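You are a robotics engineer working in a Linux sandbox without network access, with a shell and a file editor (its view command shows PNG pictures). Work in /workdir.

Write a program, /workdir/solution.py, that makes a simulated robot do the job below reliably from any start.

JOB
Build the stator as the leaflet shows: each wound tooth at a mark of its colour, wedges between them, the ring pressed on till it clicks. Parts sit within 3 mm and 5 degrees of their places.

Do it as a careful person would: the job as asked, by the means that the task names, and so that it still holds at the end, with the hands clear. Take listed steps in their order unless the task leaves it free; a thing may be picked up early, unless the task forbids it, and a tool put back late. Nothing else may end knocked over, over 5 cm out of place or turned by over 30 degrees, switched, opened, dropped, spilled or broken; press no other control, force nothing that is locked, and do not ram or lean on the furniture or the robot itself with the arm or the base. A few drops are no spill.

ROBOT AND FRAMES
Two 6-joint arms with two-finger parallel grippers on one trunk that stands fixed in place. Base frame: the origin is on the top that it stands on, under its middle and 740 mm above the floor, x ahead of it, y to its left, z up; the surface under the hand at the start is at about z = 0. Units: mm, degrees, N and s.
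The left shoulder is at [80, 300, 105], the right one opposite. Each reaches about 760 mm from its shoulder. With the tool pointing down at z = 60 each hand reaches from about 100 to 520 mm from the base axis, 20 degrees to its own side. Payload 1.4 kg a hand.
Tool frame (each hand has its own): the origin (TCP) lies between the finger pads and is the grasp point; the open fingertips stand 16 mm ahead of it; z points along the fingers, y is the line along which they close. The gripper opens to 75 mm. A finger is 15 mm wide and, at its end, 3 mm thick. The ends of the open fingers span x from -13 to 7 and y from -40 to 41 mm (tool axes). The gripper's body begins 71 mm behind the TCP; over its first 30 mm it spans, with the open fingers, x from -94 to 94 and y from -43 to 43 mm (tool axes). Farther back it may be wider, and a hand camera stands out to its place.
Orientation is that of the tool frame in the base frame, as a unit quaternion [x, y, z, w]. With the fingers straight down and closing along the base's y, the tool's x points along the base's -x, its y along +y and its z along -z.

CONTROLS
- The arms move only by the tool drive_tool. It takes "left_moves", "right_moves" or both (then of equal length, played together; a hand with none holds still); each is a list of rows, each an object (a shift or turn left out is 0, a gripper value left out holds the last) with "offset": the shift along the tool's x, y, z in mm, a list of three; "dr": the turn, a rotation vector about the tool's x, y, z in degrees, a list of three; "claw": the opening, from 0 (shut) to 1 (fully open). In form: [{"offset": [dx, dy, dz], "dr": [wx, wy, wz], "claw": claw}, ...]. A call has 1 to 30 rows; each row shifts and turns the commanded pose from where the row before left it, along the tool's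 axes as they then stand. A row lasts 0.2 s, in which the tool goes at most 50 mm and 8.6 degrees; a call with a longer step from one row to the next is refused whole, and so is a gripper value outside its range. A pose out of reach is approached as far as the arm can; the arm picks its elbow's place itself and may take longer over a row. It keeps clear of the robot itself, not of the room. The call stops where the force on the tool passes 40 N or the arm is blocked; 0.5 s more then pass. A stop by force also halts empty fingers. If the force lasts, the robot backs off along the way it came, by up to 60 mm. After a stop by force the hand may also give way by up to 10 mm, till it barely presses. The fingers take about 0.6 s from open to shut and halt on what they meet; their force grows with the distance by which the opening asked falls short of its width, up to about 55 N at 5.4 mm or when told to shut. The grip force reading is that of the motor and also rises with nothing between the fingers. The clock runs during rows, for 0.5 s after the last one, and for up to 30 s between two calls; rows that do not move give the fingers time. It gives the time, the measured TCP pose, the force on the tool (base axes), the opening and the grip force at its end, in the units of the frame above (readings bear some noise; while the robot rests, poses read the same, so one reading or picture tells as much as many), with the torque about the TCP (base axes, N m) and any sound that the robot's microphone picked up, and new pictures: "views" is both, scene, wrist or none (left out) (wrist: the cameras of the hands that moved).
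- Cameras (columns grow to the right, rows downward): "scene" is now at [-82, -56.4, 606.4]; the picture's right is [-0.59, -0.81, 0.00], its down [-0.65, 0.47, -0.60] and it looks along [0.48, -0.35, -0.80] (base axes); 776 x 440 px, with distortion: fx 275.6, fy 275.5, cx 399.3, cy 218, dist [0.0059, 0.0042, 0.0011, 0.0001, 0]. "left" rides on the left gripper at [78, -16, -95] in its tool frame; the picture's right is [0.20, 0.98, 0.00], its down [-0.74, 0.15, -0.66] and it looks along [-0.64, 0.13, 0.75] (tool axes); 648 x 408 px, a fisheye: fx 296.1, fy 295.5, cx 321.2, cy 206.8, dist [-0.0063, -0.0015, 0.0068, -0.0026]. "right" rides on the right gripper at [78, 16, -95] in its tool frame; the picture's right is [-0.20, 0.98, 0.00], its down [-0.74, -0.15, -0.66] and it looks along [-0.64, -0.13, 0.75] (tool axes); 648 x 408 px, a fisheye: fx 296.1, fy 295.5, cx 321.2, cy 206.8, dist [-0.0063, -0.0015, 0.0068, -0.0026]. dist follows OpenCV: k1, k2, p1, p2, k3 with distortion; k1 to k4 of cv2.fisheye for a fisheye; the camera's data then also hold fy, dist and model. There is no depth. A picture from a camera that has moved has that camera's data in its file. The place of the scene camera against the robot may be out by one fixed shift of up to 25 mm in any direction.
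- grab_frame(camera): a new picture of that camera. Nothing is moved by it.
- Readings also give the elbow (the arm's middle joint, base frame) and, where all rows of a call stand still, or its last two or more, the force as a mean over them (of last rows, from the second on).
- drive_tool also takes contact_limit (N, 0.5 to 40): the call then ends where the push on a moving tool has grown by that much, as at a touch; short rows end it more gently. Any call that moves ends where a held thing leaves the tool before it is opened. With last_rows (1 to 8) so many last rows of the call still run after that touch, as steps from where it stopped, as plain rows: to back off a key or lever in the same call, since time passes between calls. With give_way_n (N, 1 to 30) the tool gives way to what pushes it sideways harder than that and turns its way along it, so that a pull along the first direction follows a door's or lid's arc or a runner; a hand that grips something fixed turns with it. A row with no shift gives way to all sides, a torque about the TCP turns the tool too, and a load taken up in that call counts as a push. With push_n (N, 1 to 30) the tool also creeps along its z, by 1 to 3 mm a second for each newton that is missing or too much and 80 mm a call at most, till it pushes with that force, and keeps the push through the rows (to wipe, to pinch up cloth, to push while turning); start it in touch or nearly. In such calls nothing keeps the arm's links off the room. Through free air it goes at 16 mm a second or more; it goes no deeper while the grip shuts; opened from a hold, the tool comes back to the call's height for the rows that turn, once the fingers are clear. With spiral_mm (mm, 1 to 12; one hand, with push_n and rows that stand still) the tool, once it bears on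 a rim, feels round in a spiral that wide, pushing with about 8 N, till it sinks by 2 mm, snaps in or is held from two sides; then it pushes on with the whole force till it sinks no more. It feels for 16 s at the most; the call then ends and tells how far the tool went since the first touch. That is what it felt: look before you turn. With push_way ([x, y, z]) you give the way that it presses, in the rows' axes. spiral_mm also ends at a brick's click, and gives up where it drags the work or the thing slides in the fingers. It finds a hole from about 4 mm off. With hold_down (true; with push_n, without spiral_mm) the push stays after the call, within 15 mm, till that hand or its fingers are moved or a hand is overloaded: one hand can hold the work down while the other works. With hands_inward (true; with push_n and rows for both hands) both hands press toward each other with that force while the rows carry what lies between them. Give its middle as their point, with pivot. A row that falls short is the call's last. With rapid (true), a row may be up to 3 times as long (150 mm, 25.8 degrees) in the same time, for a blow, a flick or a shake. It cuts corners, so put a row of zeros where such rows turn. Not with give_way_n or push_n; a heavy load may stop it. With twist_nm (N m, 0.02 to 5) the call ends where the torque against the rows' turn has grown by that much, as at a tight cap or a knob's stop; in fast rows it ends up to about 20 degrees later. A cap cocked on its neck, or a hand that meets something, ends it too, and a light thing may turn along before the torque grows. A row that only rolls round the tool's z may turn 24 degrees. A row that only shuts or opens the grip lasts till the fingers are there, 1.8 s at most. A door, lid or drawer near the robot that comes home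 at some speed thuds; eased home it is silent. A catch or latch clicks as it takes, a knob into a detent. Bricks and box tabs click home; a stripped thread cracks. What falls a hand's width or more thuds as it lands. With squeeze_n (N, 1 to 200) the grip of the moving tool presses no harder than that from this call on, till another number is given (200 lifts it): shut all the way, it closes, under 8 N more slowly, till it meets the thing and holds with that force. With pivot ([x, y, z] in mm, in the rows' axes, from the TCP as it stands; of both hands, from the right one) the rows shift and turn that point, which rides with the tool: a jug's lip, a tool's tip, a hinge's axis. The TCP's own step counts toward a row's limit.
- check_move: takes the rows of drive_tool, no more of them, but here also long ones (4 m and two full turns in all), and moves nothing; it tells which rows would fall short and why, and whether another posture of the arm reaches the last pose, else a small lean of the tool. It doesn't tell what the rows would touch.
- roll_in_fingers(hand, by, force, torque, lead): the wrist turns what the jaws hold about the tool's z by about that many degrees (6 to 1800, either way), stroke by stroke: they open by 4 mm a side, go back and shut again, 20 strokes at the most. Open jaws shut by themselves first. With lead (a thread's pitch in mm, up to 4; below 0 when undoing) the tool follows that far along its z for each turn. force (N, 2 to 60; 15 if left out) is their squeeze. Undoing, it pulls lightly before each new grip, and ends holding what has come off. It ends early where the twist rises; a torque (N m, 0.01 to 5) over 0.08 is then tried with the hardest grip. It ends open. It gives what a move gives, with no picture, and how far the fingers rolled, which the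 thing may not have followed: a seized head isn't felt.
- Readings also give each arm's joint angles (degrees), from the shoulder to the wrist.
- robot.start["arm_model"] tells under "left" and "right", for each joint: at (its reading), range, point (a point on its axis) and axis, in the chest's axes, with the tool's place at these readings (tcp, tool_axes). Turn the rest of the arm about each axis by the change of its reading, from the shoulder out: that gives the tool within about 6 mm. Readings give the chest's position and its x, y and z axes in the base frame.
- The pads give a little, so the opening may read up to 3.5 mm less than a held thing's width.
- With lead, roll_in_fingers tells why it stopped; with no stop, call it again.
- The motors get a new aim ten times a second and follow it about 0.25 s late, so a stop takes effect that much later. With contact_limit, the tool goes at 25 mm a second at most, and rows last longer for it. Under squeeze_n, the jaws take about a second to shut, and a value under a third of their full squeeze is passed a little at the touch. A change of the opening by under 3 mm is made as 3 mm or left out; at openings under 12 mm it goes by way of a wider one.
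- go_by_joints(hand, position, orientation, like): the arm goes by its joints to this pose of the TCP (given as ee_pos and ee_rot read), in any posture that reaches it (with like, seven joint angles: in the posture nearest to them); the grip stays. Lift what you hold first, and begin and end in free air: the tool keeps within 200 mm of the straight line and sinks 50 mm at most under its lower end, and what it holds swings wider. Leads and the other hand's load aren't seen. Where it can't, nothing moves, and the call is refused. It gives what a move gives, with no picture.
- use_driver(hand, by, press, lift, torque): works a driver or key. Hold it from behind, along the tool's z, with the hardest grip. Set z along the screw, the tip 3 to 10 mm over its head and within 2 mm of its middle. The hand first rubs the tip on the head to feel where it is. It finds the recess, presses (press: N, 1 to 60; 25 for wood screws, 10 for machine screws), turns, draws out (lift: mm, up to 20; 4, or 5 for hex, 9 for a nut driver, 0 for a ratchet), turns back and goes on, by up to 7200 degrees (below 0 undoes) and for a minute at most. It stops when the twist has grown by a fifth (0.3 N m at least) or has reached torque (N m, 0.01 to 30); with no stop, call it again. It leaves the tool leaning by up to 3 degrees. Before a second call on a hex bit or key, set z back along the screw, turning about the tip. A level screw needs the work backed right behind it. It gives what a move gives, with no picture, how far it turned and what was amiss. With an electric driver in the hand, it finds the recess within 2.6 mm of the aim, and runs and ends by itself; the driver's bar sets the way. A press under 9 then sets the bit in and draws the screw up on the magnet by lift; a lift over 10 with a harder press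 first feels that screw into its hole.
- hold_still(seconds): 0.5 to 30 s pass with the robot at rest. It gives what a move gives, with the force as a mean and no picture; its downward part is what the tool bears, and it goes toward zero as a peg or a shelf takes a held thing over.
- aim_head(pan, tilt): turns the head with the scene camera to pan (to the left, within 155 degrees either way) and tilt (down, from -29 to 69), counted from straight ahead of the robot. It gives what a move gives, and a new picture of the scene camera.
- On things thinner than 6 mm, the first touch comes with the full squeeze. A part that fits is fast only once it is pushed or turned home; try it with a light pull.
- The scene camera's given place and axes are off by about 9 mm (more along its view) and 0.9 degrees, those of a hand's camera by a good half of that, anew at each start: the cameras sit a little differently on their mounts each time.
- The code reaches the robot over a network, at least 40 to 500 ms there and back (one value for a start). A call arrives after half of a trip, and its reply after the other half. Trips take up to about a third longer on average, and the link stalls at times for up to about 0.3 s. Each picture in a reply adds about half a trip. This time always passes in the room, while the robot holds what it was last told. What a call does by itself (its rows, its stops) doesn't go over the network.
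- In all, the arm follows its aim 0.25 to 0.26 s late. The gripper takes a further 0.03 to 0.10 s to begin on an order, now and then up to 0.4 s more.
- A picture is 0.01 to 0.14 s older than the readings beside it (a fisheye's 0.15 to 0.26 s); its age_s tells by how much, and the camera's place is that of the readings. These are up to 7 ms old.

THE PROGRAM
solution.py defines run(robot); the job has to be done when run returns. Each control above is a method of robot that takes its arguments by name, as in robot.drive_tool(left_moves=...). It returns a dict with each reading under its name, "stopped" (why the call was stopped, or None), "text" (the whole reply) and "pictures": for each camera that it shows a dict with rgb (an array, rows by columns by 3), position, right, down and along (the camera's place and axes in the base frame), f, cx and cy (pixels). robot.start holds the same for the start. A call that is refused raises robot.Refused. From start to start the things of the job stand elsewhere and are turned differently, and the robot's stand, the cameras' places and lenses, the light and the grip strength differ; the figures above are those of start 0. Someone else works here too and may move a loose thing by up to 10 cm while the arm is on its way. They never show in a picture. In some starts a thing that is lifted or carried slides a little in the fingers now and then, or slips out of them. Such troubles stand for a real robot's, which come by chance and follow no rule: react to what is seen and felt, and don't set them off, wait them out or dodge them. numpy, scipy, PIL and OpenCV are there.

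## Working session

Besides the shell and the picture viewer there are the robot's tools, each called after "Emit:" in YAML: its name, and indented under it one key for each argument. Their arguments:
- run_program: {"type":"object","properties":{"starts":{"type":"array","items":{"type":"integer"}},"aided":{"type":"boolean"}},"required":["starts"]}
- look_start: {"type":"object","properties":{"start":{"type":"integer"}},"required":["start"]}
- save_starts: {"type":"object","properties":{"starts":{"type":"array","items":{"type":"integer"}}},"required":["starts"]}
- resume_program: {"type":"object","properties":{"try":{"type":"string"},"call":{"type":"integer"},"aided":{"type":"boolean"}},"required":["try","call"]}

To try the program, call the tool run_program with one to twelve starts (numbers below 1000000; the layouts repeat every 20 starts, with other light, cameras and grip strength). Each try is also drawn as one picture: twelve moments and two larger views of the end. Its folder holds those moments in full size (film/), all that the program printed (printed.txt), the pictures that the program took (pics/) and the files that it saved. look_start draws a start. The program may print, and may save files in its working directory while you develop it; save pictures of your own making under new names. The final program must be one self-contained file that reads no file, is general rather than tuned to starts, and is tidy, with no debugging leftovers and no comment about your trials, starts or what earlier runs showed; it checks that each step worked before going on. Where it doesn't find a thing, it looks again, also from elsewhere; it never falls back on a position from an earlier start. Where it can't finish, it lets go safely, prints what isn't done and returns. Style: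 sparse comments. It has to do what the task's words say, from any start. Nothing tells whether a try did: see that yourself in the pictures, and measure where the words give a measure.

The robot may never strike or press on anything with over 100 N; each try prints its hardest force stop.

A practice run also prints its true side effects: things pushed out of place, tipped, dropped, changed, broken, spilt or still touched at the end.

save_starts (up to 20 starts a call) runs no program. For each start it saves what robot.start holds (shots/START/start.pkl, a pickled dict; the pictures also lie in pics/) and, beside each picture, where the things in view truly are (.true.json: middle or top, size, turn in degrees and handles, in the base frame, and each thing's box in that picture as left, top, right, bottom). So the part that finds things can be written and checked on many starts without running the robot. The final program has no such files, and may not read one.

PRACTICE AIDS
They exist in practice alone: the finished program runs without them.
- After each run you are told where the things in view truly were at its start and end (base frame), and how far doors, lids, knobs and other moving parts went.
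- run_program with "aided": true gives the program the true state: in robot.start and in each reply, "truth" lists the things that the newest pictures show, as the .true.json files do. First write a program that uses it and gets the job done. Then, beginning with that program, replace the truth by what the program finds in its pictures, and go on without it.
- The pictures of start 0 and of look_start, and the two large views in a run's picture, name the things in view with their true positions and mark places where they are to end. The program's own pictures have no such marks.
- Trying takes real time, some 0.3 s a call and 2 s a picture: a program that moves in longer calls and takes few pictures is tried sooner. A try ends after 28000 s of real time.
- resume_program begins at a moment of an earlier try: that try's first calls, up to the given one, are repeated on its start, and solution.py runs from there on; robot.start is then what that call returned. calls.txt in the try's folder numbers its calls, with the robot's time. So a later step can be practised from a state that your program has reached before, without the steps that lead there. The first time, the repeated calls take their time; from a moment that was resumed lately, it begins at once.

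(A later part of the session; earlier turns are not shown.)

```bash
cd /workdir && cat src/e_find.py src/f_plan.py
```

```text
# ---------------------------------------------------------------- finding things

CELL = 3.0
GROUND = np.dstack(np.meshgrid(np.arange(-150, 850, CELL), np.arange(-850, 850, CELL), indexing='ij'))


def match(view, shape, guesses, radius, others=()):
    """Slides each guess over the table to where the shape explains the picture best. Best first."""
    to_camera = inv(view.camera)
    centre = apply(to_camera @ guesses[0], shape.middle)
    distance, right = np.linalg.norm(centre), unit(np.cross([0, 1, 0], centre))
    step = max(shape.radius / 26, 0.7 * distance / view.lens['f'])
    n, slack = int(1.1 * shape.radius / step) + 2, int(radius / step)
    grid = np.arange(-n - slack, n + slack + 1)[:, None] * step
    rays = unit(centre + (grid * right)[None] + (grid * np.cross(unit(centre), right))[:, None])
    uv = view.project(rays)
    seen = view.inside(uv, 0) & (cast(rays.reshape(-1, 3), view.bodies(others))[0] > distance).reshape(uv.shape[:2])
    maps = {material: sample(image, uv) for material, image in view.maps.items()}
    maps[STEEL] = 0.4 - sum(maps[material] for material in (*COLOURS, COPPER))
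    evidence = {m: np.float32(seen * (maps[m] - 0.6 * maps[MAT] - 0.2)) for m in set(shape.materials)}
    window = rays[slack:slack + 2 * n + 1, slack:slack + 2 * n + 1].reshape(-1, 3)
    results = []
    for guess in guesses:
        labels = cast(window, [(shape, to_camera @ guess)])[1].reshape(2 * n + 1, -1)
        score = sum(cv2.matchTemplate(evidence[m], np.float32(labels == m), cv2.TM_CCORR) for m in evidence)
        i, j = np.unravel_index(score.argmax(), score.shape)
        ray, middle = view.camera[:3, :3] @ rays[i + n, j + n], apply(guess, shape.middle)
        spot = view.camera[:3, 3] + ray * (middle[2] - view.camera[2, 3]) / ray[2]
        results.append((score[i, j], score[i, j] / (labels != NONE).sum(), shift(*spot - middle) @ guess))
    return [result[1:] for result in sorted(results, key=lambda result: -result[0])]


def turned(spot, rest, step, span):
    return [shift(*spot[:2]) @ turn('z', yaw) @ rest for yaw in range(0, span, step)]


def peaks(image, least, gap):
    image = image.copy()
    while image.max() > least:
        spot = GROUND[np.unravel_index(image.argmax(), image.shape)]
        yield spot
        image[disc(spot, gap)] = 0


def disc(spot, radius):
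    return np.linalg.norm(GROUND - spot[:2], axis=2) < radius


def blur(image, size):
    return cv2.GaussianBlur(image, (0, 0), size / CELL)


def find_housing(view, others=()):
    """By the pattern of its coloured marks."""
    layers = []
    for radius, z in ((82, RIM), (94, 8.8)):
        maps = [cv2.dilate(view.overhead(GROUND, z, view.maps[colour]), np.ones((3, 3))) for colour in COLOURS]
        layers.append((radius, [np.pad(2 * blur(m, 3) - blur(m, 14) * 2, 40) for m in maps]))
    best = -np.inf, None
    for yaw in range(0, 120, 3):
        score = np.zeros(GROUND.shape[:2], np.float32)
        for (radius, maps), k in itertools.product(layers, range(9)):
            i, j = np.round(40 + arc(radius / CELL, [yaw + 40 * k], [0])[0, :2]).astype(int)
            score += maps[k % 3][i:i + score.shape[0], j:j + score.shape[1]]
        if score.max() > best[0]:
            best = score.max(), shift(*GROUND[np.unravel_index(score.argmax(), score.shape)]) @ turn('z', yaw)
    return Fit([(view, HOUSING)], best[1], (20, 20, 20, 3, 3, 5), others, (10, 6, 4, 3, 2))


def find_mat(view):
    """The part of the ground that the mat covers, as a mask."""
    seen = cv2.morphologyEx(np.uint8(view.overhead(GROUND, 0, view.maps[MAT]) > 0.5), cv2.MORPH_OPEN, np.ones((7, 7)))
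    _, labels, sizes, _ = cv2.connectedComponentsWithStats(seen)
    largest = np.uint8(labels == 1 + sizes[1:, cv2.CC_STAT_AREA].argmax())
    hull = cv2.fillConvexPoly(np.zeros(seen.shape, np.uint8), cv2.convexHull(cv2.findNonZero(largest)), 1)
    return (cv2.erode(hull, np.ones((15, 15))) > 0) & (GROUND[..., 0] > 0)


def locate(view, kind, spot, radius, others, rests=None):
    """The likeliest pose of a loose part near a spot, and how well it explains the picture."""
    sharp = view.lens['model'] == 'fisheye'
    best = -1, None
    for rest in kind.rests if rests is None else rests:
        guesses = match(view, kind.shape, turned(spot, rest, 15, kind.span), radius, others)
        if guesses[0][0] < best[0] - 0.1 or guesses[0][0] < 0.08:
            continue
        opposite = [g for g in guesses if g[1][:3, 0] @ guesses[0][1][:3, 0] < 0]
        for _, guess in guesses[:1] + opposite[:1]:
            level = np.abs(guess[2, :3])
            spread = np.r_[np.where(level > 0.8, 4, 10), np.where(level > 0.8, 12, 2)]
            fit = Fit([(view, kind.shape)], guess, spread * (1 if sharp else 0.5), others, (8, 5, 3, 2) if sharp else (3, 2))
            worth = match(view, kind.shape, [fit.pose], 0, others)[0][0] * (0.6 + 0.5 * fit.score)
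            if worth > best[0]:
                best = worth, fit.pose
        if best[0] > 0.33:
            break
    return best


def likely_spots(view, kind, region):
    if kind is WEDGES:  # the leaflet and the floor have their colour too
        region = region & (blur(view.overhead(GROUND, 0, view.maps[MAT]), 30) > 0.4)
    if kind is not RINGS:
        return peaks(blur(view.overhead(GROUND, kind.sight, view.maps[kind.shape.keys[0]]), 10) * region, 0.08, 45)
    distance = np.hypot(*np.meshgrid(*[np.arange(-36, 37) * CELL] * 2))

    def share(material, inner, outer):
        kernel = np.float32((distance > inner) & (distance < outer))
        return cv2.filter2D(view.overhead(GROUND, 10, view.maps[material]), -1, kernel / kernel.sum())

    return peaks(share(DARK, 75, 88) * share(MAT, 40, 66) * region, 0.15, 100)


def find_loose(view, kinds, region, others):
    """The loose parts in a region of the ground."""
    found = [(*locate(view, kind, spot, 30, others), kind)
             for kind in kinds for spot in itertools.islice(likely_spots(view, kind, region), 12 if kind is WEDGES else 6)]
    parts = []
    for worth, M, kind in sorted(found, key=lambda each: -each[0]):
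        if M is not None and worth > (0.28 if kind is RINGS or np.linalg.norm((M - view.camera)[:3, 3]) < 330 else 0.17):
            part = Part(kind, M)
            if not any(part.overlaps(other) for other in parts):
                parts.append(part)
    return parts


def rack_shape(pockets, yaw=0):
    wedges = [(apply(pocket @ turn('z', yaw), WEDGE.corners), CREAM) for pocket in pockets]
    return Shape([(RACK.corners, WOOD)] + wedges, (WOOD, CREAM))


def find_rack(view, pockets, region, others):
    kind = Kind('rack', rack_shape(pockets), [], [np.eye(4)])
    wood = blur(view.overhead(GROUND, 25, view.maps[WOOD]) * region, 30) * (blur(np.float32(region), 40) > 0.7)
    spots = itertools.islice(peaks(wood, 0.15, 120), 3)
    worth, M = max([locate(view, kind, spot, 40, others) for spot in spots] + [(0, None)], key=lambda each: each[0])
    return M if worth > 0.2 else None


# ---------------------------------------------------------------- planning

PAD = shift(3, 0, -10)  # from the middle of the pads to the TCP
POLE = np.array([-10.0, 0])
RELAY = 16  # the cost of putting a part down on the way


class Seat:
    """A place in the housing's frame."""

    def __init__(self, kind, pose):
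        self.kind, self.pose, self.filled = kind, pose, False


class Pick:
    """One way to take a part; hold is the part's pose in the tool frame once the fingers have squared it."""

    def __init__(self, cost, arm, tool, hold, opening, width, final):
        self.cost, self.arm, self.tool, self.hold = cost, arm, tool, hold
        self.opening, self.width, self.final = opening, width, final
        self.way_out = []

    def like(self, other):
        return other is not None and self.arm is other.arm and twist(self.tool, other.tool) < 12


def room(points, obstacles, most=15):
    return min([most] + [shape.distance(apply(inv(M), points), most) for shape, M in obstacles])


def wrist_clear(arm, q, obstacles):
    balls = bulk(arm.hand, q + arm.offsets)[4:9]
    return balls[:, 2].min() > CLEAR + 35 or balls[:, 2].min() > 50 and room(balls, obstacles, 50) > 45


def crowding(arm, M):
    """How far the gripper reaches into the space round the arm's base or the camera's pole."""
    points = apply(M, hand_points(50))[:, :2]
    return max(0, 62 - np.linalg.norm(points - arm.base[:2], axis=1).min(), 25 - np.linalg.norm(points - POLE, axis=1).min())


def strain(q):
    return max(0, abs(q[5]) - 104) / 2 + max(0, 50 - q[2]) / 5


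def end_on(part, tool):
    """By how many degrees the hand's camera looks too nearly along the part to measure it well."""
    return max(0, 32 - np.degrees(np.arccos(min(1, abs(part.pose[:3, 2] @ tool[:3, :3] @ (0.63, 0, -0.77))))))


def picks(arms, part, obstacles, plain=False):
    """Ways to take a part, cheapest first."""
    upright = abs(part.pose[2, 2]) > 0.9
    swings = (0,) if plain else (0, 10, -10, 20, -20, 30, -30, 42, -42) if upright else (50, -50, 56, -56, 62, -62, 90, -90)
    skews = (0, 5, -5) if plain else (0, 5, -5, 10, -10, 15, -15)
    near = [(shape, M) for shape, M in obstacles if apart(M, part.pose) < shape.radius + part.kind.shape.radius + 170]
    found = []
    grips = [grip for grip in part.kind.grips if grip[-1] or not plain]
    for twin, (frame, width, cost, final), flip, swing in itertools.product(part.kind.twins, grips, (0, 180), swings):
        pads = part.pose @ twin @ frame @ turn('z', flip) @ turn('y', swing) @ DOWN
        if pads[2, 2] > -0.7:
            continue
        points = hand_points(width + 15)
        pads = shift(z=max(0, 1.5 - apply(pads @ PAD, points[:40])[:, 2].min())) @ pads
        for arm in arms:
            for skew in skews:
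                tool = pads @ turn('x', skew) @ PAD
                q = arm.solve(tool)
                if q is None or crowding(arm, tool) > 30 or apply(tool, points[-110:])[:, 2].min() < 8:
                    continue
                gap = min(room(apply(tool @ shift(z=-back), points), near) for back in (0, 20, 40))
                if gap > -5 and wrist_clear(arm, q, obstacles):
                    total = (cost + (abs(swing) / 5 if upright else 0) + abs(skew) / 3 + skew ** 2 / 25 + strain(q)
                             + max(0, 5 - gap) ** 2 / 3 + crowding(arm, tool) + end_on(part, pads) * 12 / width)
                    found.append(Pick(total, arm, tool, inv(pads @ PAD) @ part.pose, width + 15 + abs(skew) / 3, width,
                                      final and abs(swing) < (70 if part.kind is WEDGES else 35)))
                    if gap > 5 and np.linalg.norm(tool[:2, 3] - arm.base[:2]) > 160 and not crowding(arm, tool @ shift(z=-30)):
                        break
    return sorted(found, key=lambda pick: pick.cost)


def way_out(pick, part, away, obstacles):
    """Joint readings that lift a gripped part clear, aslant along away if there is room."""
    arm, load = pick.arm, apply(pick.hold, part.kind.shape.corners)
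    points, low = np.vstack([load, hand_points(pick.width)]), apply(inv(pick.tool), arm.lowest(pick.tool, load))
    for slope, side in itertools.product((1.2, 0.6), (0, 35, -35)) if away.any() else ():
        step = apply(turn('z', side), slope * away) + (0, 0, 1)
        poses = [shift(*step * height + (0, 0, 10)) @ pick.tool for height in (0, 12, 24, 36, 48, 60)]
        path = [arm.joints(M, apply(M, low)) for M in poses]
        if min(room(apply(arm.pose_at(q), points), obstacles) for q in path[1:]) > 7:
            return path + arm.climb(arm.pose_at(path[-1]), load)
    return arm.climb(pick.tool, load)


def placing(arm, kind, hold, place):
    """The cheapest way to bring a held part into a place in the housing: its cost and the hold to go by."""
    best = np.inf, None
    for twin in kind.twins:
        goal = shift(z=kind.mouth - apply(place, kind.nose)[2]) @ place
        tool = goal @ inv(hold @ twin)
        leant = arm.leaning(tool, 14, apply(goal, kind.nose)) if tool[2, 2] < -0.5 else None
        if leant is not None:
            lean = tilt(leant @ inv(tool))
            cost = lean / 2 + max(0, lean - 4) ** 2 / 1.5 + strain(arm.solve(leant)) + crowding(arm, leant)
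            if cost < best[0]:
                best = cost, hold @ twin
    return best


def fingering(arm, frames):
    """Ways to press the shut fingertips on the origin of one of the frames, as cost and pose, cheapest first."""
    found = []
    for frame in frames:
        M = arm.leaning(shift(z=20) @ frame @ DOWN @ shift(*-TIP), 40, frame[:3, 3] + (0, 0, 20))
        q = None if M is None else arm.solve(shift(z=-20) @ M)
        if q is not None and arm.allows(q + arm.bend(q, 20)):
            found.append((tilt(M @ DOWN) ** 2 / 80 + strain(q) + np.abs(arm.bend(q, 5)[3:]).sum(), arm.pose_at(q)))
    return sorted(found, key=lambda each: each[0])


def stances(arms, ring):
    """Ways for both hands to press on opposite points of the ring with the arms well apart, best first."""
    found = []
    for angle in range(30, 151, 15):
        ways = []
        for arm, side in zip(arms, (angle, angle + 180)):
            frames = [shift(*ring[:3, 3]) @ turn('z', side) @ shift(81.5, 0, 15) @ turn('y', lean) @ turn('z', yaw)
                      for lean in (0, 10, 20) for yaw in (60, 90, 120, -60, -90, -120)]
            ways.append([(cost, M, bulk(arm.hand, arm.solve(M))) for cost, M in fingering(arm, frames)])
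        pairs = [(a[0] + b[0] + max(0, 160 - distance_matrix(a[2], b[2]).min()) ** 2 / 60, a[1], b[1])
                 for a, b in itertools.product(*ways)]
        found += sorted(pairs, key=lambda each: each[0])[:1]
    return [poses for _, *poses in sorted(found, key=lambda each: each[0])]
```

```bash
cd /workdir && sed -n 1,340p src/g_job.py
```

```text
# ---------------------------------------------------------------- the job

PATIENCE = 8  # tries without progress


def empty(seats):
    return [seat for seat in seats if not seat.filled]


class Job:
    def __init__(self, robot):
        self.robot, self.arms = robot, [Arm(robot, 'left'), Arm(robot, 'right')]
        self.frame, self.prepared = None, False
        self.mat = self.free = self.lost = None
        self.rack = self.heading = None
        self.votes = 0  # the evidence that the thick edges in the rack point along its heading
        self.loose, self.pockets, self.setbacks, self.presses = [], list(POCKETS), [], itertools.count()
        self.steps = [[Seat(kind, turn('z', 40 * k) @ shift(58.2, 0, 8)) for k in range(first, 9, 3)]
                      for first, kind in enumerate(TEETH)]
        self.steps.append([Seat(WEDGES, turn('z', 20 + 40 * k) @ shift(57.4, 0, 8)) for k in range(9)])
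        self.steps.append([Seat(RINGS, shift(z=55.5))])

    # ------------------------------------------------------------ what is where

    @property
    def housing(self):
        return self.frame.housing()

    @property
    def clicked(self):
        return self.steps[-1][0].filled and any('snap' in arm.heard for arm in self.arms)

    def stator(self, housing=None, skip=None):
        housing = self.housing if housing is None else housing
        return [(seat.kind.shape, housing @ seat.pose) for step in self.steps for seat in step
                if seat.filled and seat is not skip]

    def fixed(self):
        return [(HOUSING, self.housing)] + self.stator()

    def bodies(self, skip=None):
        rack = [] if self.rack is None else [(RACK, self.rack)]
        return self.fixed() + rack + [(part.kind.shape, part.pose) for part in self.loose if part is not skip]

    def place_rack(self, M):
        if M is not None:
            self.loose += [Part(WEDGES, None, pocket) for pocket in self.pockets]
            self.move_rack(M if self.heading is None or M[:3, 0] @ self.heading > 0 else M @ turn('z', 180))

    def move_rack(self, M):
        self.rack, self.heading = M, M[:3, 0]
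        for part in self.loose:
            if part.pocket is not None:
                part.pose = M @ part.pocket @ turn('z', 180 * (self.votes < 0))

    def scene(self):
        picture = self.robot.grab_frame(camera='scene')['pictures']['scene']
        return View(picture, camera_pose(picture))

    def prepare(self):
        for arm in self.arms:
            arm.learn_mount()
            arm.park()
        for pan in (0, 40, -40, None):
            fit = find_housing(self.scene())
            if fit.score > 0.3:
                break
            if pan is None:
                raise Trouble('the housing is not in sight')
            self.robot.aim_head(pan=pan, tilt=55)
        self.frame = Frame(self.arms, fit.pose)
        for arm in sorted(self.arms, key=lambda arm: np.linalg.norm(arm.base - fit.pose[:3, 3])):
            self.acquaint(self.use(arm))
        self.prepared = True

    def viewpoint(self, arm, point, roll=0, distance=130):
        """A pose from which the hand's camera sees a point."""
        point = np.array(point, float)
        for back in range(distance, 500, 30):
            M = shift(*point) @ turn('z', bearing(point - arm.base) + roll) @ DOWN @ shift(z=-back)
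            M = arm.leaning(M, 60, point)
            if M is not None and M[2, 3] > CLEAR + 35 and not crowding(arm, M):
                return M
        raise Trouble('a place is out of sight')

    def acquaint(self, arm):
        """Learns an arm's joint offsets from how it sees the housing."""
        seen = 0
        for roll in (-70, 0, 70):
            arm.travel(self.viewpoint(arm, apply(self.housing, (0, 0, 40)), roll, 150), 75)
            view = arm.look()
            fit = find_housing(view, self.stator())
            if fit.score > 0.4:
                self.frame.learn(arm, view, fit)
                seen += 1
        if not seen:
            raise Trouble(f'the {arm.hand} hand does not see the housing')

    def use(self, arm):
        for other in self.arms:
            if other is not arm:
                other.park()
        return arm

    def parts(self, kind):
        return [part for part in self.loose if part.kind is kind]

    def failures(self, part):
        return sum(np.linalg.norm(part.middle - spot) < 25 for spot in self.setbacks)

    def missing(self):
        """The kinds of which fewer parts are known than are needed."""
        return [step[0].kind for step in self.steps if len(empty(step)) > len(self.parts(step[0].kind))]

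    def notice(self, view, kinds, region):
        """Takes over the loose parts that a picture shows in a region of the ground."""
        region, others = region & self.mat & ~disc(self.housing[:2, 3], 95), self.fixed()
        if WEDGES in kinds and self.rack is None and self.pockets:
            self.place_rack(find_rack(view, self.pockets, region, others))
        racked = [part for part in self.loose if part.pocket is not None]
        if self.rack is not None:
            others += [(RACK, self.rack)] + [(WEDGE, part.pose) for part in racked]
        for part in find_loose(view, [kind for kind in kinds if kind is not WEDGES or WEDGES in self.missing()], region, others):
            self.loose = [other for other in self.loose if other in racked or not part.overlaps(other)] + [part]

    def survey(self, kind):
        """Finds the loose parts anew, at least one of the given kind."""
        for arm in self.arms:
            arm.park()
        view = self.scene()
        fit = find_housing(view, self.stator())
        if fit.score > 0.25:
            view.camera = shift(*self.housing[:3, 3] - fit.pose[:3, 3]) @ view.camera
        self.mat, self.free = find_mat(view), view.overhead(GROUND, 0, view.maps[MAT]) > 0.3
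        self.loose, self.rack = [], None if self.pockets else self.rack
        self.notice(view, self.missing(), self.mat)
        note('survey', self, view)
        self.search(kind)

    def search(self, kind):
        """Looks over the mat with the hands' cameras."""
        teeth = [part.middle for part in self.loose if part.kind in TEETH]
        hint = self.lost if self.lost is not None else np.mean(teeth + [self.housing[:3, 3]], 0)
        lookouts = [(arm.base + apply(turn('z', yaw + roll / 4.5), (300, 0, 0)), arm, np.r_[yaw, LOOKOUT, roll])
                    for arm in self.arms for yaw in (-55, -18, 18, 55) for roll in (-90, 90)]
        for spot, arm, q in sorted(lookouts, key=lambda each: np.linalg.norm(each[0] - hint)):
            if all(self.failures(part) > 1 for part in self.parts(kind)) and self.mat[disc(spot, 120)].any():
                self.use(arm).withdraw(q)
                view = arm.look()
                self.notice(view, self.missing(), disc(view.camera[:2, 3], 450))
                note('search', self, view)

    def inspect(self, arm, part):
        """Brings the poses of a part and of its neighbours up to date from the hand's camera."""
        view, spot = arm.look(), part.middle
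        if part.pocket is not None:
            return self.inspect_rack(view, part)
        worth, M = locate(view, part.kind, spot, 35, self.bodies(part))
        note('inspect', view, part, worth, M)
        self.loose.remove(part)
        self.notice(view, {part.kind, *[step[0].kind for step in self.steps[:3] if empty(step)]}, disc(spot, 140))
        if worth < 0.25:
            found = [other for other in self.parts(part.kind) if other.pocket is None and np.linalg.norm(other.middle - spot) < 140]
            if not found:
                raise Trouble(f'the {part.kind.name} is not where it was')
            M = min(found, key=lambda other: np.linalg.norm(other.middle - spot)).pose
        part.pose = M
        self.loose = [other for other in self.loose if other.pocket is not None or not part.overlaps(other)] + [part]

    def inspect_rack(self, view, part):
        shapes, others = [rack_shape(self.pockets, yaw) for yaw in (0, 180)], self.fixed()
        guess = match(view, shapes[0], [self.rack @ turn('z', yaw) for yaw in (0, -6, 6)], 40, others)[0][1]
        fits = [Fit([(view, shape)], guess, (10, 10, 4, 1, 1, 5), others) for shape in shapes]
        if max(fit.score for fit in fits) < 0.35:
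            raise Trouble('the rack is not where it was')
        self.votes += fits[0].score - fits[1].score
        self.move_rack(fits[int(self.votes < 0)].pose)
        fit = Fit([(view, WEDGE)], part.pose, (2, 2, 1, 1, 1, 3), self.bodies(part), (5, 3, 2))
        note('rack', view, part, fit, fits, shapes[int(self.votes < 0)], self)
        part.pose = fit.pose

    # ------------------------------------------------------------ choosing

    def direct(self, part, seats):
        """For each seat, the cost of bringing the part there with one plain pick."""
        costs = np.full(len(seats), 40.0)
        for pick, (k, seat) in itertools.product(picks(self.arms, part, self.bodies(part), True), enumerate(seats)):
            if pick.cost < costs[k]:
                cost = pick.cost + pick.arm.parked + placing(pick.arm, part.kind, pick.hold, self.housing @ seat.pose)[0]
                costs[k] = min(costs[k], cost)
        return costs

    def choose(self, seats):
        """The next part and its seat, such that the other parts find seats too."""
        parts = self.parts(seats[0].kind)
        if not parts:
            raise Trouble(f'no {seats[0].kind.name} in sight')
        costs = np.array([self.direct(part, seats) + 25 * self.failures(part) for part in parts])
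        i, j = min(zip(*linear_sum_assignment(costs)), key=lambda pair: costs[pair])
        return parts[i], seats[j]

    def spots(self, part):
        """Free places on the mat to put a part down, those between the arms first."""
        gap = cv2.distanceTransform(np.uint8(cv2.medianBlur(np.uint8(self.free), 5)), cv2.DIST_L2, 5) * CELL
        for shape, M in self.bodies(part):
            distance = np.linalg.norm(GROUND - apply(M, shape.middle)[:2], axis=2)
            gap = np.minimum(gap, distance - 0.8 * shape.radius)
        reach = np.array([np.linalg.norm(GROUND - arm.base[:2], axis=2) for arm in self.arms])
        merit = np.minimum(gap, 75) - np.maximum(reach.max(0) - 420, 0) / 12 + 100
        merit *= (gap > 0.8 * part.kind.shape.radius + 10) & (reach.min(0) > 190) & (reach.min(0) < 430)
        return list(itertools.islice(peaks(merit * (GROUND[..., 0] > 100) * ~disc(POLE, 150 + part.kind.shape.radius), 1, 60), 12))

    def stands(self, part, arm, hold):
        """Poses on the mat in which the arm can leave a part, each with its cost."""
        obstacles = self.bodies(part)
        rests = [np.eye(4)] if abs(hold[2, 2]) > 0.4 else part.kind.rests
        for spot, rest, twin, yaw in itertools.product(self.spots(part), rests, part.kind.twins[:2], range(0, 360, 30)):
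            there = shift(*spot) @ turn('z', yaw) @ rest
            tool = there @ inv(hold @ twin)
            q = arm.solve(tool) if tool[2, 2] < (-0.4 if tilt(rest) < 1 else -0.9) else None
            if q is not None and not crowding(arm, tool) and np.linalg.norm(tool[:2, 3] - POLE) > 190:
                points = apply(tool, hand_points(55))
                if points[:, 2].min() > 3 and room(points, obstacles) > 8 and wrist_clear(arm, q, obstacles):
                    yield strain(q), there, hold @ twin

    def stopover(self, part, pick, seats):
        """Where to put the part down so that it can be taken anew for a seat, and the cost of that."""
        best = np.inf, None
        for cost, there, hold in itertools.islice(self.stands(part, pick.arm, pick.hold), 60):
            cost += self.direct(Part(part.kind, there), seats).min()
            if cost < best[0]:
                best = cost, (there, hold)
            if cost < 5:
                break
        return best

    def plan(self, part, seat, seats, last):
        """A pick, like the last one if that will do, and where it leads: a seat, or a pose on the table."""
        rounds = [(self.arms, margin) for margin in (14, 7, 0)]
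        for arms, margin in rounds if last is None else [([last.arm], 14), *rounds]:
            found = self.cheapest(part, seat, seats, last, arms, margin)
            if found:
                return found
        raise Trouble(f'no way to bring a {part.kind.name} to its place')

    def cheapest(self, part, seat, seats, last, arms, margin):
        relay = RELAY * (2 if part.kind is WEDGES else 1)
        queue = [(pick.cost + (pick.arm.parked if last is None else 15 * (not pick.like(last)) + 10 * (pick.arm is not last.arm)),
                  k, pick, None, None) for k, pick in enumerate(picks(arms, part, self.bodies(part)))]
        heapq.heapify(queue)
        while queue:
            total, k, pick, cost, goal = heapq.heappop(queue)
            if cost is None:
                costs = [placing(pick.arm, part.kind, pick.hold, self.housing @ each.pose)[0] + 8 * (each is not seat)
                         if pick.final else np.inf for each in seats]
                detour = relay * (1 if abs(pick.hold[2, 2]) > 0.4 else 2)
                heapq.heappush(queue, (total + min(*costs, detour), k, pick, min(costs), seats[np.argmin(costs)]))
            elif self.feasible(part, pick, min(4, margin) if pick.like(last) else margin):
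                if cost > relay:
                    then, there = self.stopover(part, pick, seats)
                    if then + relay < cost:
                        return pick, there
                if cost < np.inf:
                    return pick, goal
        return None

    def feasible(self, part, pick, margin):
        """Whether the arm reaches all the way and keeps a margin from the robot's own body."""
        arm = pick.arm
        away = np.r_[min((pick.tool[:2, 3] - spot[:2] for spot in (POLE, *BASE.values())), key=np.linalg.norm), 0]
        cramped = np.linalg.norm(away) < 150 and part.pocket is None
        try:
            ready = self.ready(pick)
            pick.way_out = way_out(pick, part, unit(away) * cramped, self.bodies(part))
            path = arm.line(ready, pick.tool) + pick.way_out
            arm.route(ready)
        except Trouble:
            return False
        if np.linalg.norm(away) > 230:
            return True
        self.use(arm)
        nearer = [inverse(arm.hand, shift(*-unit(away) * margin) @ arm.pose_at(q)) for q in path]
        return arm.possible(arm.route(ready) + path + list(np.clip(nearer, LOWEST, HIGHEST - 2)))

    # ------------------------------------------------------------ handling

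    @staticmethod
    def ready(pick):
        back = (CLEAR - 5 - apply(pick.tool, (0, 0, 16))[2]) / -pick.tool[2, 2]
        return pick.arm.pose_at(pick.arm.joints(pick.tool @ shift(z=-back), apply(pick.tool, (0, 0, 16 - back))))

    def take(self, part, seat, seats):
        pick = None
        for looks in range(6):
            pick, goal = self.plan(part, seat, seats, pick)
            arm, ready = pick.arm, self.ready(pick)
            note('plan', part, pick, goal, self)
            if looks and np.linalg.norm(arm.pose[:3, 3] - ready[:3, 3]) < 8 + 4 * looks and twist(arm.pose, ready) < 12:
                break
            self.use(arm).travel(ready, pick.opening)
            self.inspect(arm, part)
        else:
            raise Trouble(f'the {part.kind.name} cannot be made out')
        over = pick.tool @ shift(z=-(part.kind.shape.corners @ part.pose[2, :3]).max() - part.pose[2, 3] + pick.tool[2, 3] - 24)
        over = arm.pose_at(arm.joints(over, apply(over, (0, 0, 16))))
        arm.slide(over, opening=pick.opening)
        arm.settle(over, (0, 0, 16), 2.0, 5)
        arm.slide(pick.tool, 15)
        arm.settle(pick.tool, (0, 0, 10), 2.0, 2.5)
        arm.grip(0)
        note('grip', arm, pick)
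        if abs(arm.width - pick.width) > 5:
            arm.grip(pick.opening)
            raise Trouble(f'the {part.kind.name} was not gripped')
        self.loose.remove(part)
        self.pockets = [each.pocket for each in self.loose if each.pocket is not None] if part.pocket is not None else self.pockets
        arm.held, arm.hold, arm.span = part, pick.hold, arm.width
        arm.move(pick.way_out)
        arm.rise()
        return arm, goal

    def measure(self, arm, view):
        """Finds out how the part lies in the fingers."""
        sights, others = [(view, arm.held.kind.shape)], self.fixed()
        fit = Fit(sights, arm.pose @ arm.hold, (3, 3, 4, 3, 3, 3), others)
        if arm.held.kind is WEDGES:
            other = Fit(sights, arm.pose @ arm.hold @ turn('z', 180), (3, 3, 4, 3, 3, 3), others)
            note('ways', fit.score, other.score)
            fit = other if other.score > fit.score + 0.1 else fit
        if fit.score < (0.4 if arm.held.kind is RINGS else 0.55):
            slides = [shift(x, 0, z + 10) @ turn('y', angle) @ shift(z=-10)
                      for x, z, angle in itertools.product((0, -6, 6), (0, 6, 12), (0, -12, 12))]
            fit = max([fit] + [Fit(sights, arm.pose @ slide @ arm.hold, (3, 3, 4, 6, 6, 6), others, (6, 3, 2))
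                               for slide in slides], key=lambda each: each.count)
        note('held', view, arm, fit, self)
        if fit.score > 0.3:
            arm.hold = inv(arm.pose) @ fit.pose
        return fit.score > 0.3
```

```bash
cd /workdir && sed -n 341,660p src/g_job.py
```

```text
    def sight(self, arm):
        """Measures the held part and the housing in one picture; returns the housing's pose as the arm sees it."""
        view = arm.look()
        if not self.measure(arm, view):
            raise Trouble(f'the {arm.held.kind.name} cannot be made out in the fingers')
        others = self.stator() + [(arm.held.kind.shape, arm.pose @ arm.hold)]
        fit = Fit([(view, HOUSING)], self.housing, (5, 5, 5, 0.7, 0.7, 0.7), others)
        note('sight', view, arm, fit, self)
        return fit.pose if fit.score > 0.4 else self.housing

    def insert(self, arm, seat):
        arm.hold = placing(arm, seat.kind, arm.hold, self.housing @ seat.pose)[1]
        entry = Entry(self, arm, seat)
        for each in self.arms:
            each.heard = ''
        arm.travel(entry.aim(entry.top))
        for _ in range(4):
            entry.sight()
            if {WEDGES: entry.wedge, RINGS: entry.ring}.get(seat.kind, entry.tooth)():
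                break
            entry.slide(entry.top, 0, 15)
        else:
            raise Trouble(f'the {seat.kind.name} does not go in')
        self.release(arm, 6 if seat.kind is RINGS else 9)
        seat.filled = True
        if seat.kind is RINGS:
            return
        for _ in range(4):
            entry.housing, error = self.confirm(arm, seat)
            outward = apply(error, WEDGE.middle)[0]
            if seat.kind is not WEDGES or abs(outward) < 1.7:
                return
            entry.recentre(outward)

    def release(self, arm, wider):
        arm.held = None
        arm.grip(arm.width + wider)
        arm.slide(arm.pose @ shift(z=-25), pivot=TIP)
        arm.rise()

    def examine(self, arm, seat):
        """The housing's pose as the arm sees it, the pose of the seat's part against its place, and whether that is sure."""
        view = arm.look()
        housing = Fit([(view, HOUSING)], self.housing, (5, 5, 5, 0.7, 0.7, 0.7), self.stator())
        if housing.score > 0.5:
            self.frame.learn(arm, view, housing)
        place = housing.pose if housing.score > 0.4 else self.housing
        others = [(HOUSING, place)] + self.stator(place, seat)
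        fits = [Fit([(view, seat.kind.shape)], place @ shift(z=up) @ seat.pose, (1.5, 1.5, 5, 1.5, 1.5, 3), others, (5, 3, 2))
                for up in range(0, 57, 8)]
        fit = max(fits, key=lambda each: each.score)
        if seat.kind is WEDGES:
            standing = Fit([(view, WEDGE)], place @ seat.pose, (4, 1.5, 0.3, 0.3, 0.3, 3), others, (5, 3, 2))
            fit = standing if standing.score > fit.score - 0.2 else fit
        note('confirm', view, housing, fits, fit, seat, self)
        if fit.score < 0.3:
            return place, None, False
        return place, inv(place @ seat.pose) @ fit.pose, seat.kind is not WEDGES or np.linalg.inv(fit.information)[0, 0] < 0.3

    def confirm(self, arm, seat):
        """Sees that a part has gone home, and pushes it down if it has not."""
        for _ in range(4):
            housing, error, sure = self.examine(arm, seat)
            if not sure:
                crown = apply(housing @ seat.pose, seat.kind.crown)
                broadside = (bearing(crown - housing[:3, 3]) - bearing(crown - arm.base)) % 180 - 90
                arm.travel(self.viewpoint(arm, crown, broadside, 50), 60)
                housing, error, _ = self.examine(arm, seat)
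            if error is None:
                seat.filled = False
                raise Trouble(f'the {seat.kind.name} is not in its place')
            height = apply(error, seat.kind.crown)[2] - seat.kind.crown[2]
            if height < 2.5:
                return housing, error
            self.push_down(arm, housing @ seat.pose @ error, seat.kind.crown, height)
        raise Trouble(f'the {seat.kind.name} does not go home')

    def push_down(self, arm, M, crown, height):
        spot = shift(*apply(M, crown)) @ turn('z', bearing(M[:, 0]))
        ways = fingering(arm, [spot @ turn('z', yaw) for yaw in range(0, 360, 45)])
        if not ways:
            raise Trouble('a part is out of reach')
        tool = ways[0][1]
        arm.grip(0)
        arm.slide(shift(z=max(0, spot[2, 3] + 12 - arm.lowest(arm.pose)[2])) @ arm.pose, pivot=TIP)
        arm.slide(shift(z=20) @ tool, pivot=TIP)
        arm.slide(shift(z=5) @ tool, 10, TIP)
        arm.settle(shift(z=5) @ tool, TIP, 1.5)
        home = arm.joints(shift(z=-height) @ tool)
        for force in (0, 10, 0):
            press([arm], [home], force)
            note('pushed', height, (apply(tool, TIP) - apply(arm.pose, TIP)), arm.reply[arm.hand + '_ft_force'])
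        arm.rise()
        arm.grip(50)

    def find_ring(self, arm):
        """The housing's pose as the arm sees it, and the ring's pose on it."""
        view, seat = arm.look(), self.steps[-1][0]
        housing = Fit([(view, HOUSING)], self.housing, (5, 5, 5, 0.7, 0.7, 0.7), self.stator())
        place = housing.pose if housing.score > 0.4 else self.housing
        others = [(HOUSING, place)] + self.stator(place, seat)
        ring = Fit([(view, RING)], place @ seat.pose, (4, 4, 3, 2, 2, 0.1), others)
        note('ring', view, housing, ring, seat, self)
        return place, ring.pose if ring.score > 0.3 else None

    def press_ring(self):
        """Presses with both hands at opposite points, since one alone only tips the ring."""
        for arm in self.arms:
            arm.park()
        ring, postures = self.housing @ self.steps[-1][0].pose, []
        choices = stances(self.arms, ring)
        if not choices:
            raise Trouble('the ring is out of reach')
        for arm, tool in zip(self.arms, choices[next(self.presses) % len(choices)]):
            arm.travel(shift(z=20) @ tool, 40)
            place, seen = self.find_ring(arm)
            seen = place @ self.steps[-1][0].pose if seen is None else seen
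            tool = shift(*apply(seen @ inv(ring) @ tool, TIP) - apply(tool, TIP)) @ tool
            arm.grip(0)
            arm.slide(shift(z=6) @ tool, 10, TIP)
            arm.settle(shift(z=5) @ tool, TIP, 1.5)
            postures.append(arm.joints(tool))
            note('stance', arm.hand, tilt(arm.pose @ DOWN), arm.q, apply(inv(seen) @ arm.pose, TIP))
        for force in (1, 4, 8, 12, 16, 20):
            reply = press(self.arms, postures, force)
            note('press', force, *[np.r_[apply(arm.pose, TIP) - apply(arm.pose_at(q), TIP), reply[arm.hand + '_ft_force']] for arm, q in zip(self.arms, postures)], reply.get('heard'))
            if self.clicked or reply['stopped']:
                break
        if not reply['stopped']:
            press(self.arms, postures, 0)
        for arm in self.arms:
            arm.rise()
        for arm in self.arms[::-1]:
            arm.park()

    def put_down(self, arm, M, hold):
        part, arm.hold = arm.held, hold
        arm.travel(arm.pose_at(arm.joints(shift(z=40) @ M @ inv(arm.hold))))
        self.measure(arm, arm.look())
        arm.slide(shift(z=6) @ M @ inv(arm.hold), 15)
        arm.slide(shift(z=-5) @ M @ inv(arm.hold), 5)
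        part.pose, part.pocket = M, None
        self.loose.append(part)
        self.release(arm, 16)

    def let_go(self):
        """Leaves whatever a hand holds on the mat."""
        for arm in self.arms:
            try:
                if arm.held:
                    for _, there, hold in itertools.islice(self.stands(arm.held, arm, arm.hold), 1):
                        self.put_down(arm, there, hold)
                if arm.held:
                    spot = np.r_[self.spots(arm.held)[0], 5]
                    M = shift(*spot - arm.lowest(arm.pose)) @ arm.pose
                    arm.travel(M)
            except Trouble as trouble:
                note('trouble', trouble, self)
            if arm.held:
                self.release(arm, 16)

    def advance(self, step):
        """Moves one part on: into its seat, or to where it can be taken better."""
        seats = empty(step)
        if not self.parts(seats[0].kind):
            self.survey(seats[0].kind)
        part, seat = self.choose(seats)
        self.setbacks.append(part.middle)
        arm, goal = self.take(part, seat, seats)
        self.setbacks.pop()
        if isinstance(goal, Seat):
            self.insert(arm, goal)
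        else:
            self.put_down(arm, *goal)

    def persist(self, action, progress, goal):
        """Repeats an action until the progress reaches the goal, starting afresh after any trouble."""
        best, idle, reason = progress(), 0, 'there is no progress'
        while progress() < goal:
            if idle == PATIENCE:
                raise Trouble(reason)
            try:
                action()
            except Trouble as trouble:
                note('trouble', trouble, self)
                reason = str(trouble)
                self.lost = next((arm.pose[:3, 3] for arm in self.arms if not arm.parked), None)
                self.let_go()
                self.loose = []
            best, idle = max(best, progress()), 0 if progress() > best else idle + 1

    def build(self):
        self.persist(self.prepare, lambda: self.prepared, True)
        for step in self.steps:
            self.persist(lambda: self.advance(step), lambda: len(step) - len(empty(step)), len(step))
        self.persist(self.press_ring, lambda: self.clicked, True)

    def undone(self):
        wanting = [f'{len(empty(step))} x {step[0].kind.name} to set' for step in self.steps if empty(step)]
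        return ', '.join(wanting + ['the ring to press home'])


class Entry:
    """Brings a held part into its seat. Heights are those of the part's nose."""

    def __init__(self, job, arm, seat):
        self.job, self.arm, self.seat, self.kind, self.housing = job, arm, seat, seat.kind, job.housing
        self.top, self.bottom = CLEAR - 4 + self.kind.nose[2], apply(seat.pose, self.kind.nose)[2]

    def sight(self):
        self.housing = self.job.sight(self.arm)

    def aim(self, height, outward=0.0):
        goal = self.housing @ self.seat.pose @ shift(outward, 0, height - self.bottom)
        return self.arm.pose_at(self.arm.joints(goal @ inv(self.arm.hold), apply(goal, self.kind.nose)))

    def slide(self, height, outward, speed):
        self.arm.slide(self.aim(height, outward), speed, apply(self.arm.hold, self.kind.nose))

    def settle(self, height, outward, within, up=3.0):
        return self.arm.settle(self.aim(height, outward), apply(self.arm.hold, self.kind.nose), within, up)

    def depth(self):
        note('down', self)
        return self.kind.mouth - apply(inv(self.housing) @ self.arm.pose @ self.arm.hold, self.kind.nose)[2]

    def deepest(self):
        """How low the nose can go before the fingers meet the stator."""
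        fingers = apply(inv(self.arm.hold), hand_points(self.arm.span)[:200])[:, 2].min()
        return max(self.kind.mouth + 2 + self.kind.nose[2] - fingers, self.bottom)

    def engaged(self):
        """Whether the dovetail is so deep in its slot that the tooth may be let go."""
        nose = apply(inv(self.housing @ self.seat.pose) @ self.arm.pose @ self.arm.hold, self.kind.nose)
        return self.depth() > 9 and np.hypot(*(nose - self.kind.nose)[:2]) < 5

    def feel(self):
        self.arm.drive(still(3), push_n=8, spiral_mm=4, push_way=(-self.arm.pose[2, :3]).tolist())
        self.arm.lag = np.zeros(6)

    def tooth(self):
        self.settle(self.top - 6, -1.5, 1.5, 5)
        self.slide(RIM + 8, 0.5, 15)
        if not self.settle(RIM + 7, 0.5, 1.5):
            return False
        self.sight()
        self.settle(RIM + 7, 0, 0.8, 4)
        self.slide(self.deepest(), 0, 6)
        if not self.engaged():
            self.feel()
        return self.engaged()

    def wedge(self):
        """The thin edge is lowered outside the teeth and slid in between them, which parts them."""
        self.slide(84, 16, 15)
        self.settle(83, 16, 1.5)
        self.sight()
        self.settle(83, 16, 1.2, 4)
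        self.slide(66.5, 16, 8)
        self.settle(66.5, 16, 3, 1.5)
        self.slide(66.5, -1, 6)
        if self.depth() < 3 and self.arm.bears():
            return False
        self.slide(54, 0, 6)
        if self.depth() < 17:
            return False
        self.slide(self.deepest(), 0, 10)
        return self.depth() > 17

    def recentre(self, outward):
        """Takes a standing wedge by its top and moves it to the middle of its slot."""
        arm, low = self.arm, self.deepest()
        arm.travel(self.aim(low + 18, outward), arm.span + 12)
        self.settle(low + 14, outward, 1.5)
        self.slide(low, outward, 6)
        self.settle(low - 0.5, outward, 2, 1.2)
        arm.grip(0)
        note('regrip', arm.width, self.depth())
        gripped = inv(self.housing @ self.seat.pose) @ arm.pose @ arm.hold
        height, goal = self.bottom + gripped[2, 3], gripped[0, 3] - 0.8 * outward
        self.slide(height + 3, goal, 6)
        self.settle(height + 2, goal, 0.7, 1.5)
        note('regrip', arm.width, self.depth())
        self.job.release(arm, 9)

    def ring(self):
        self.settle(self.top - 5, 0, 1.0)
        self.sight()
        self.slide(71, 0, 10)
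        self.sight()
        if not self.settle(69, 0, 0.8):
            return False
        self.slide(56, 0, 6)
        if self.depth() < 2:
            self.feel()
        return self.depth() > 2


def run(robot):
    job = Job(robot)
    try:
        job.build()
    except Trouble as trouble:
        print(f'Not done: {job.undone()}; {trouble}.')
    note('end', job)
    for arm in job.arms:
        try:
            arm.park()
        except Trouble as trouble:
            print(f'Not done: {trouble}.')
```

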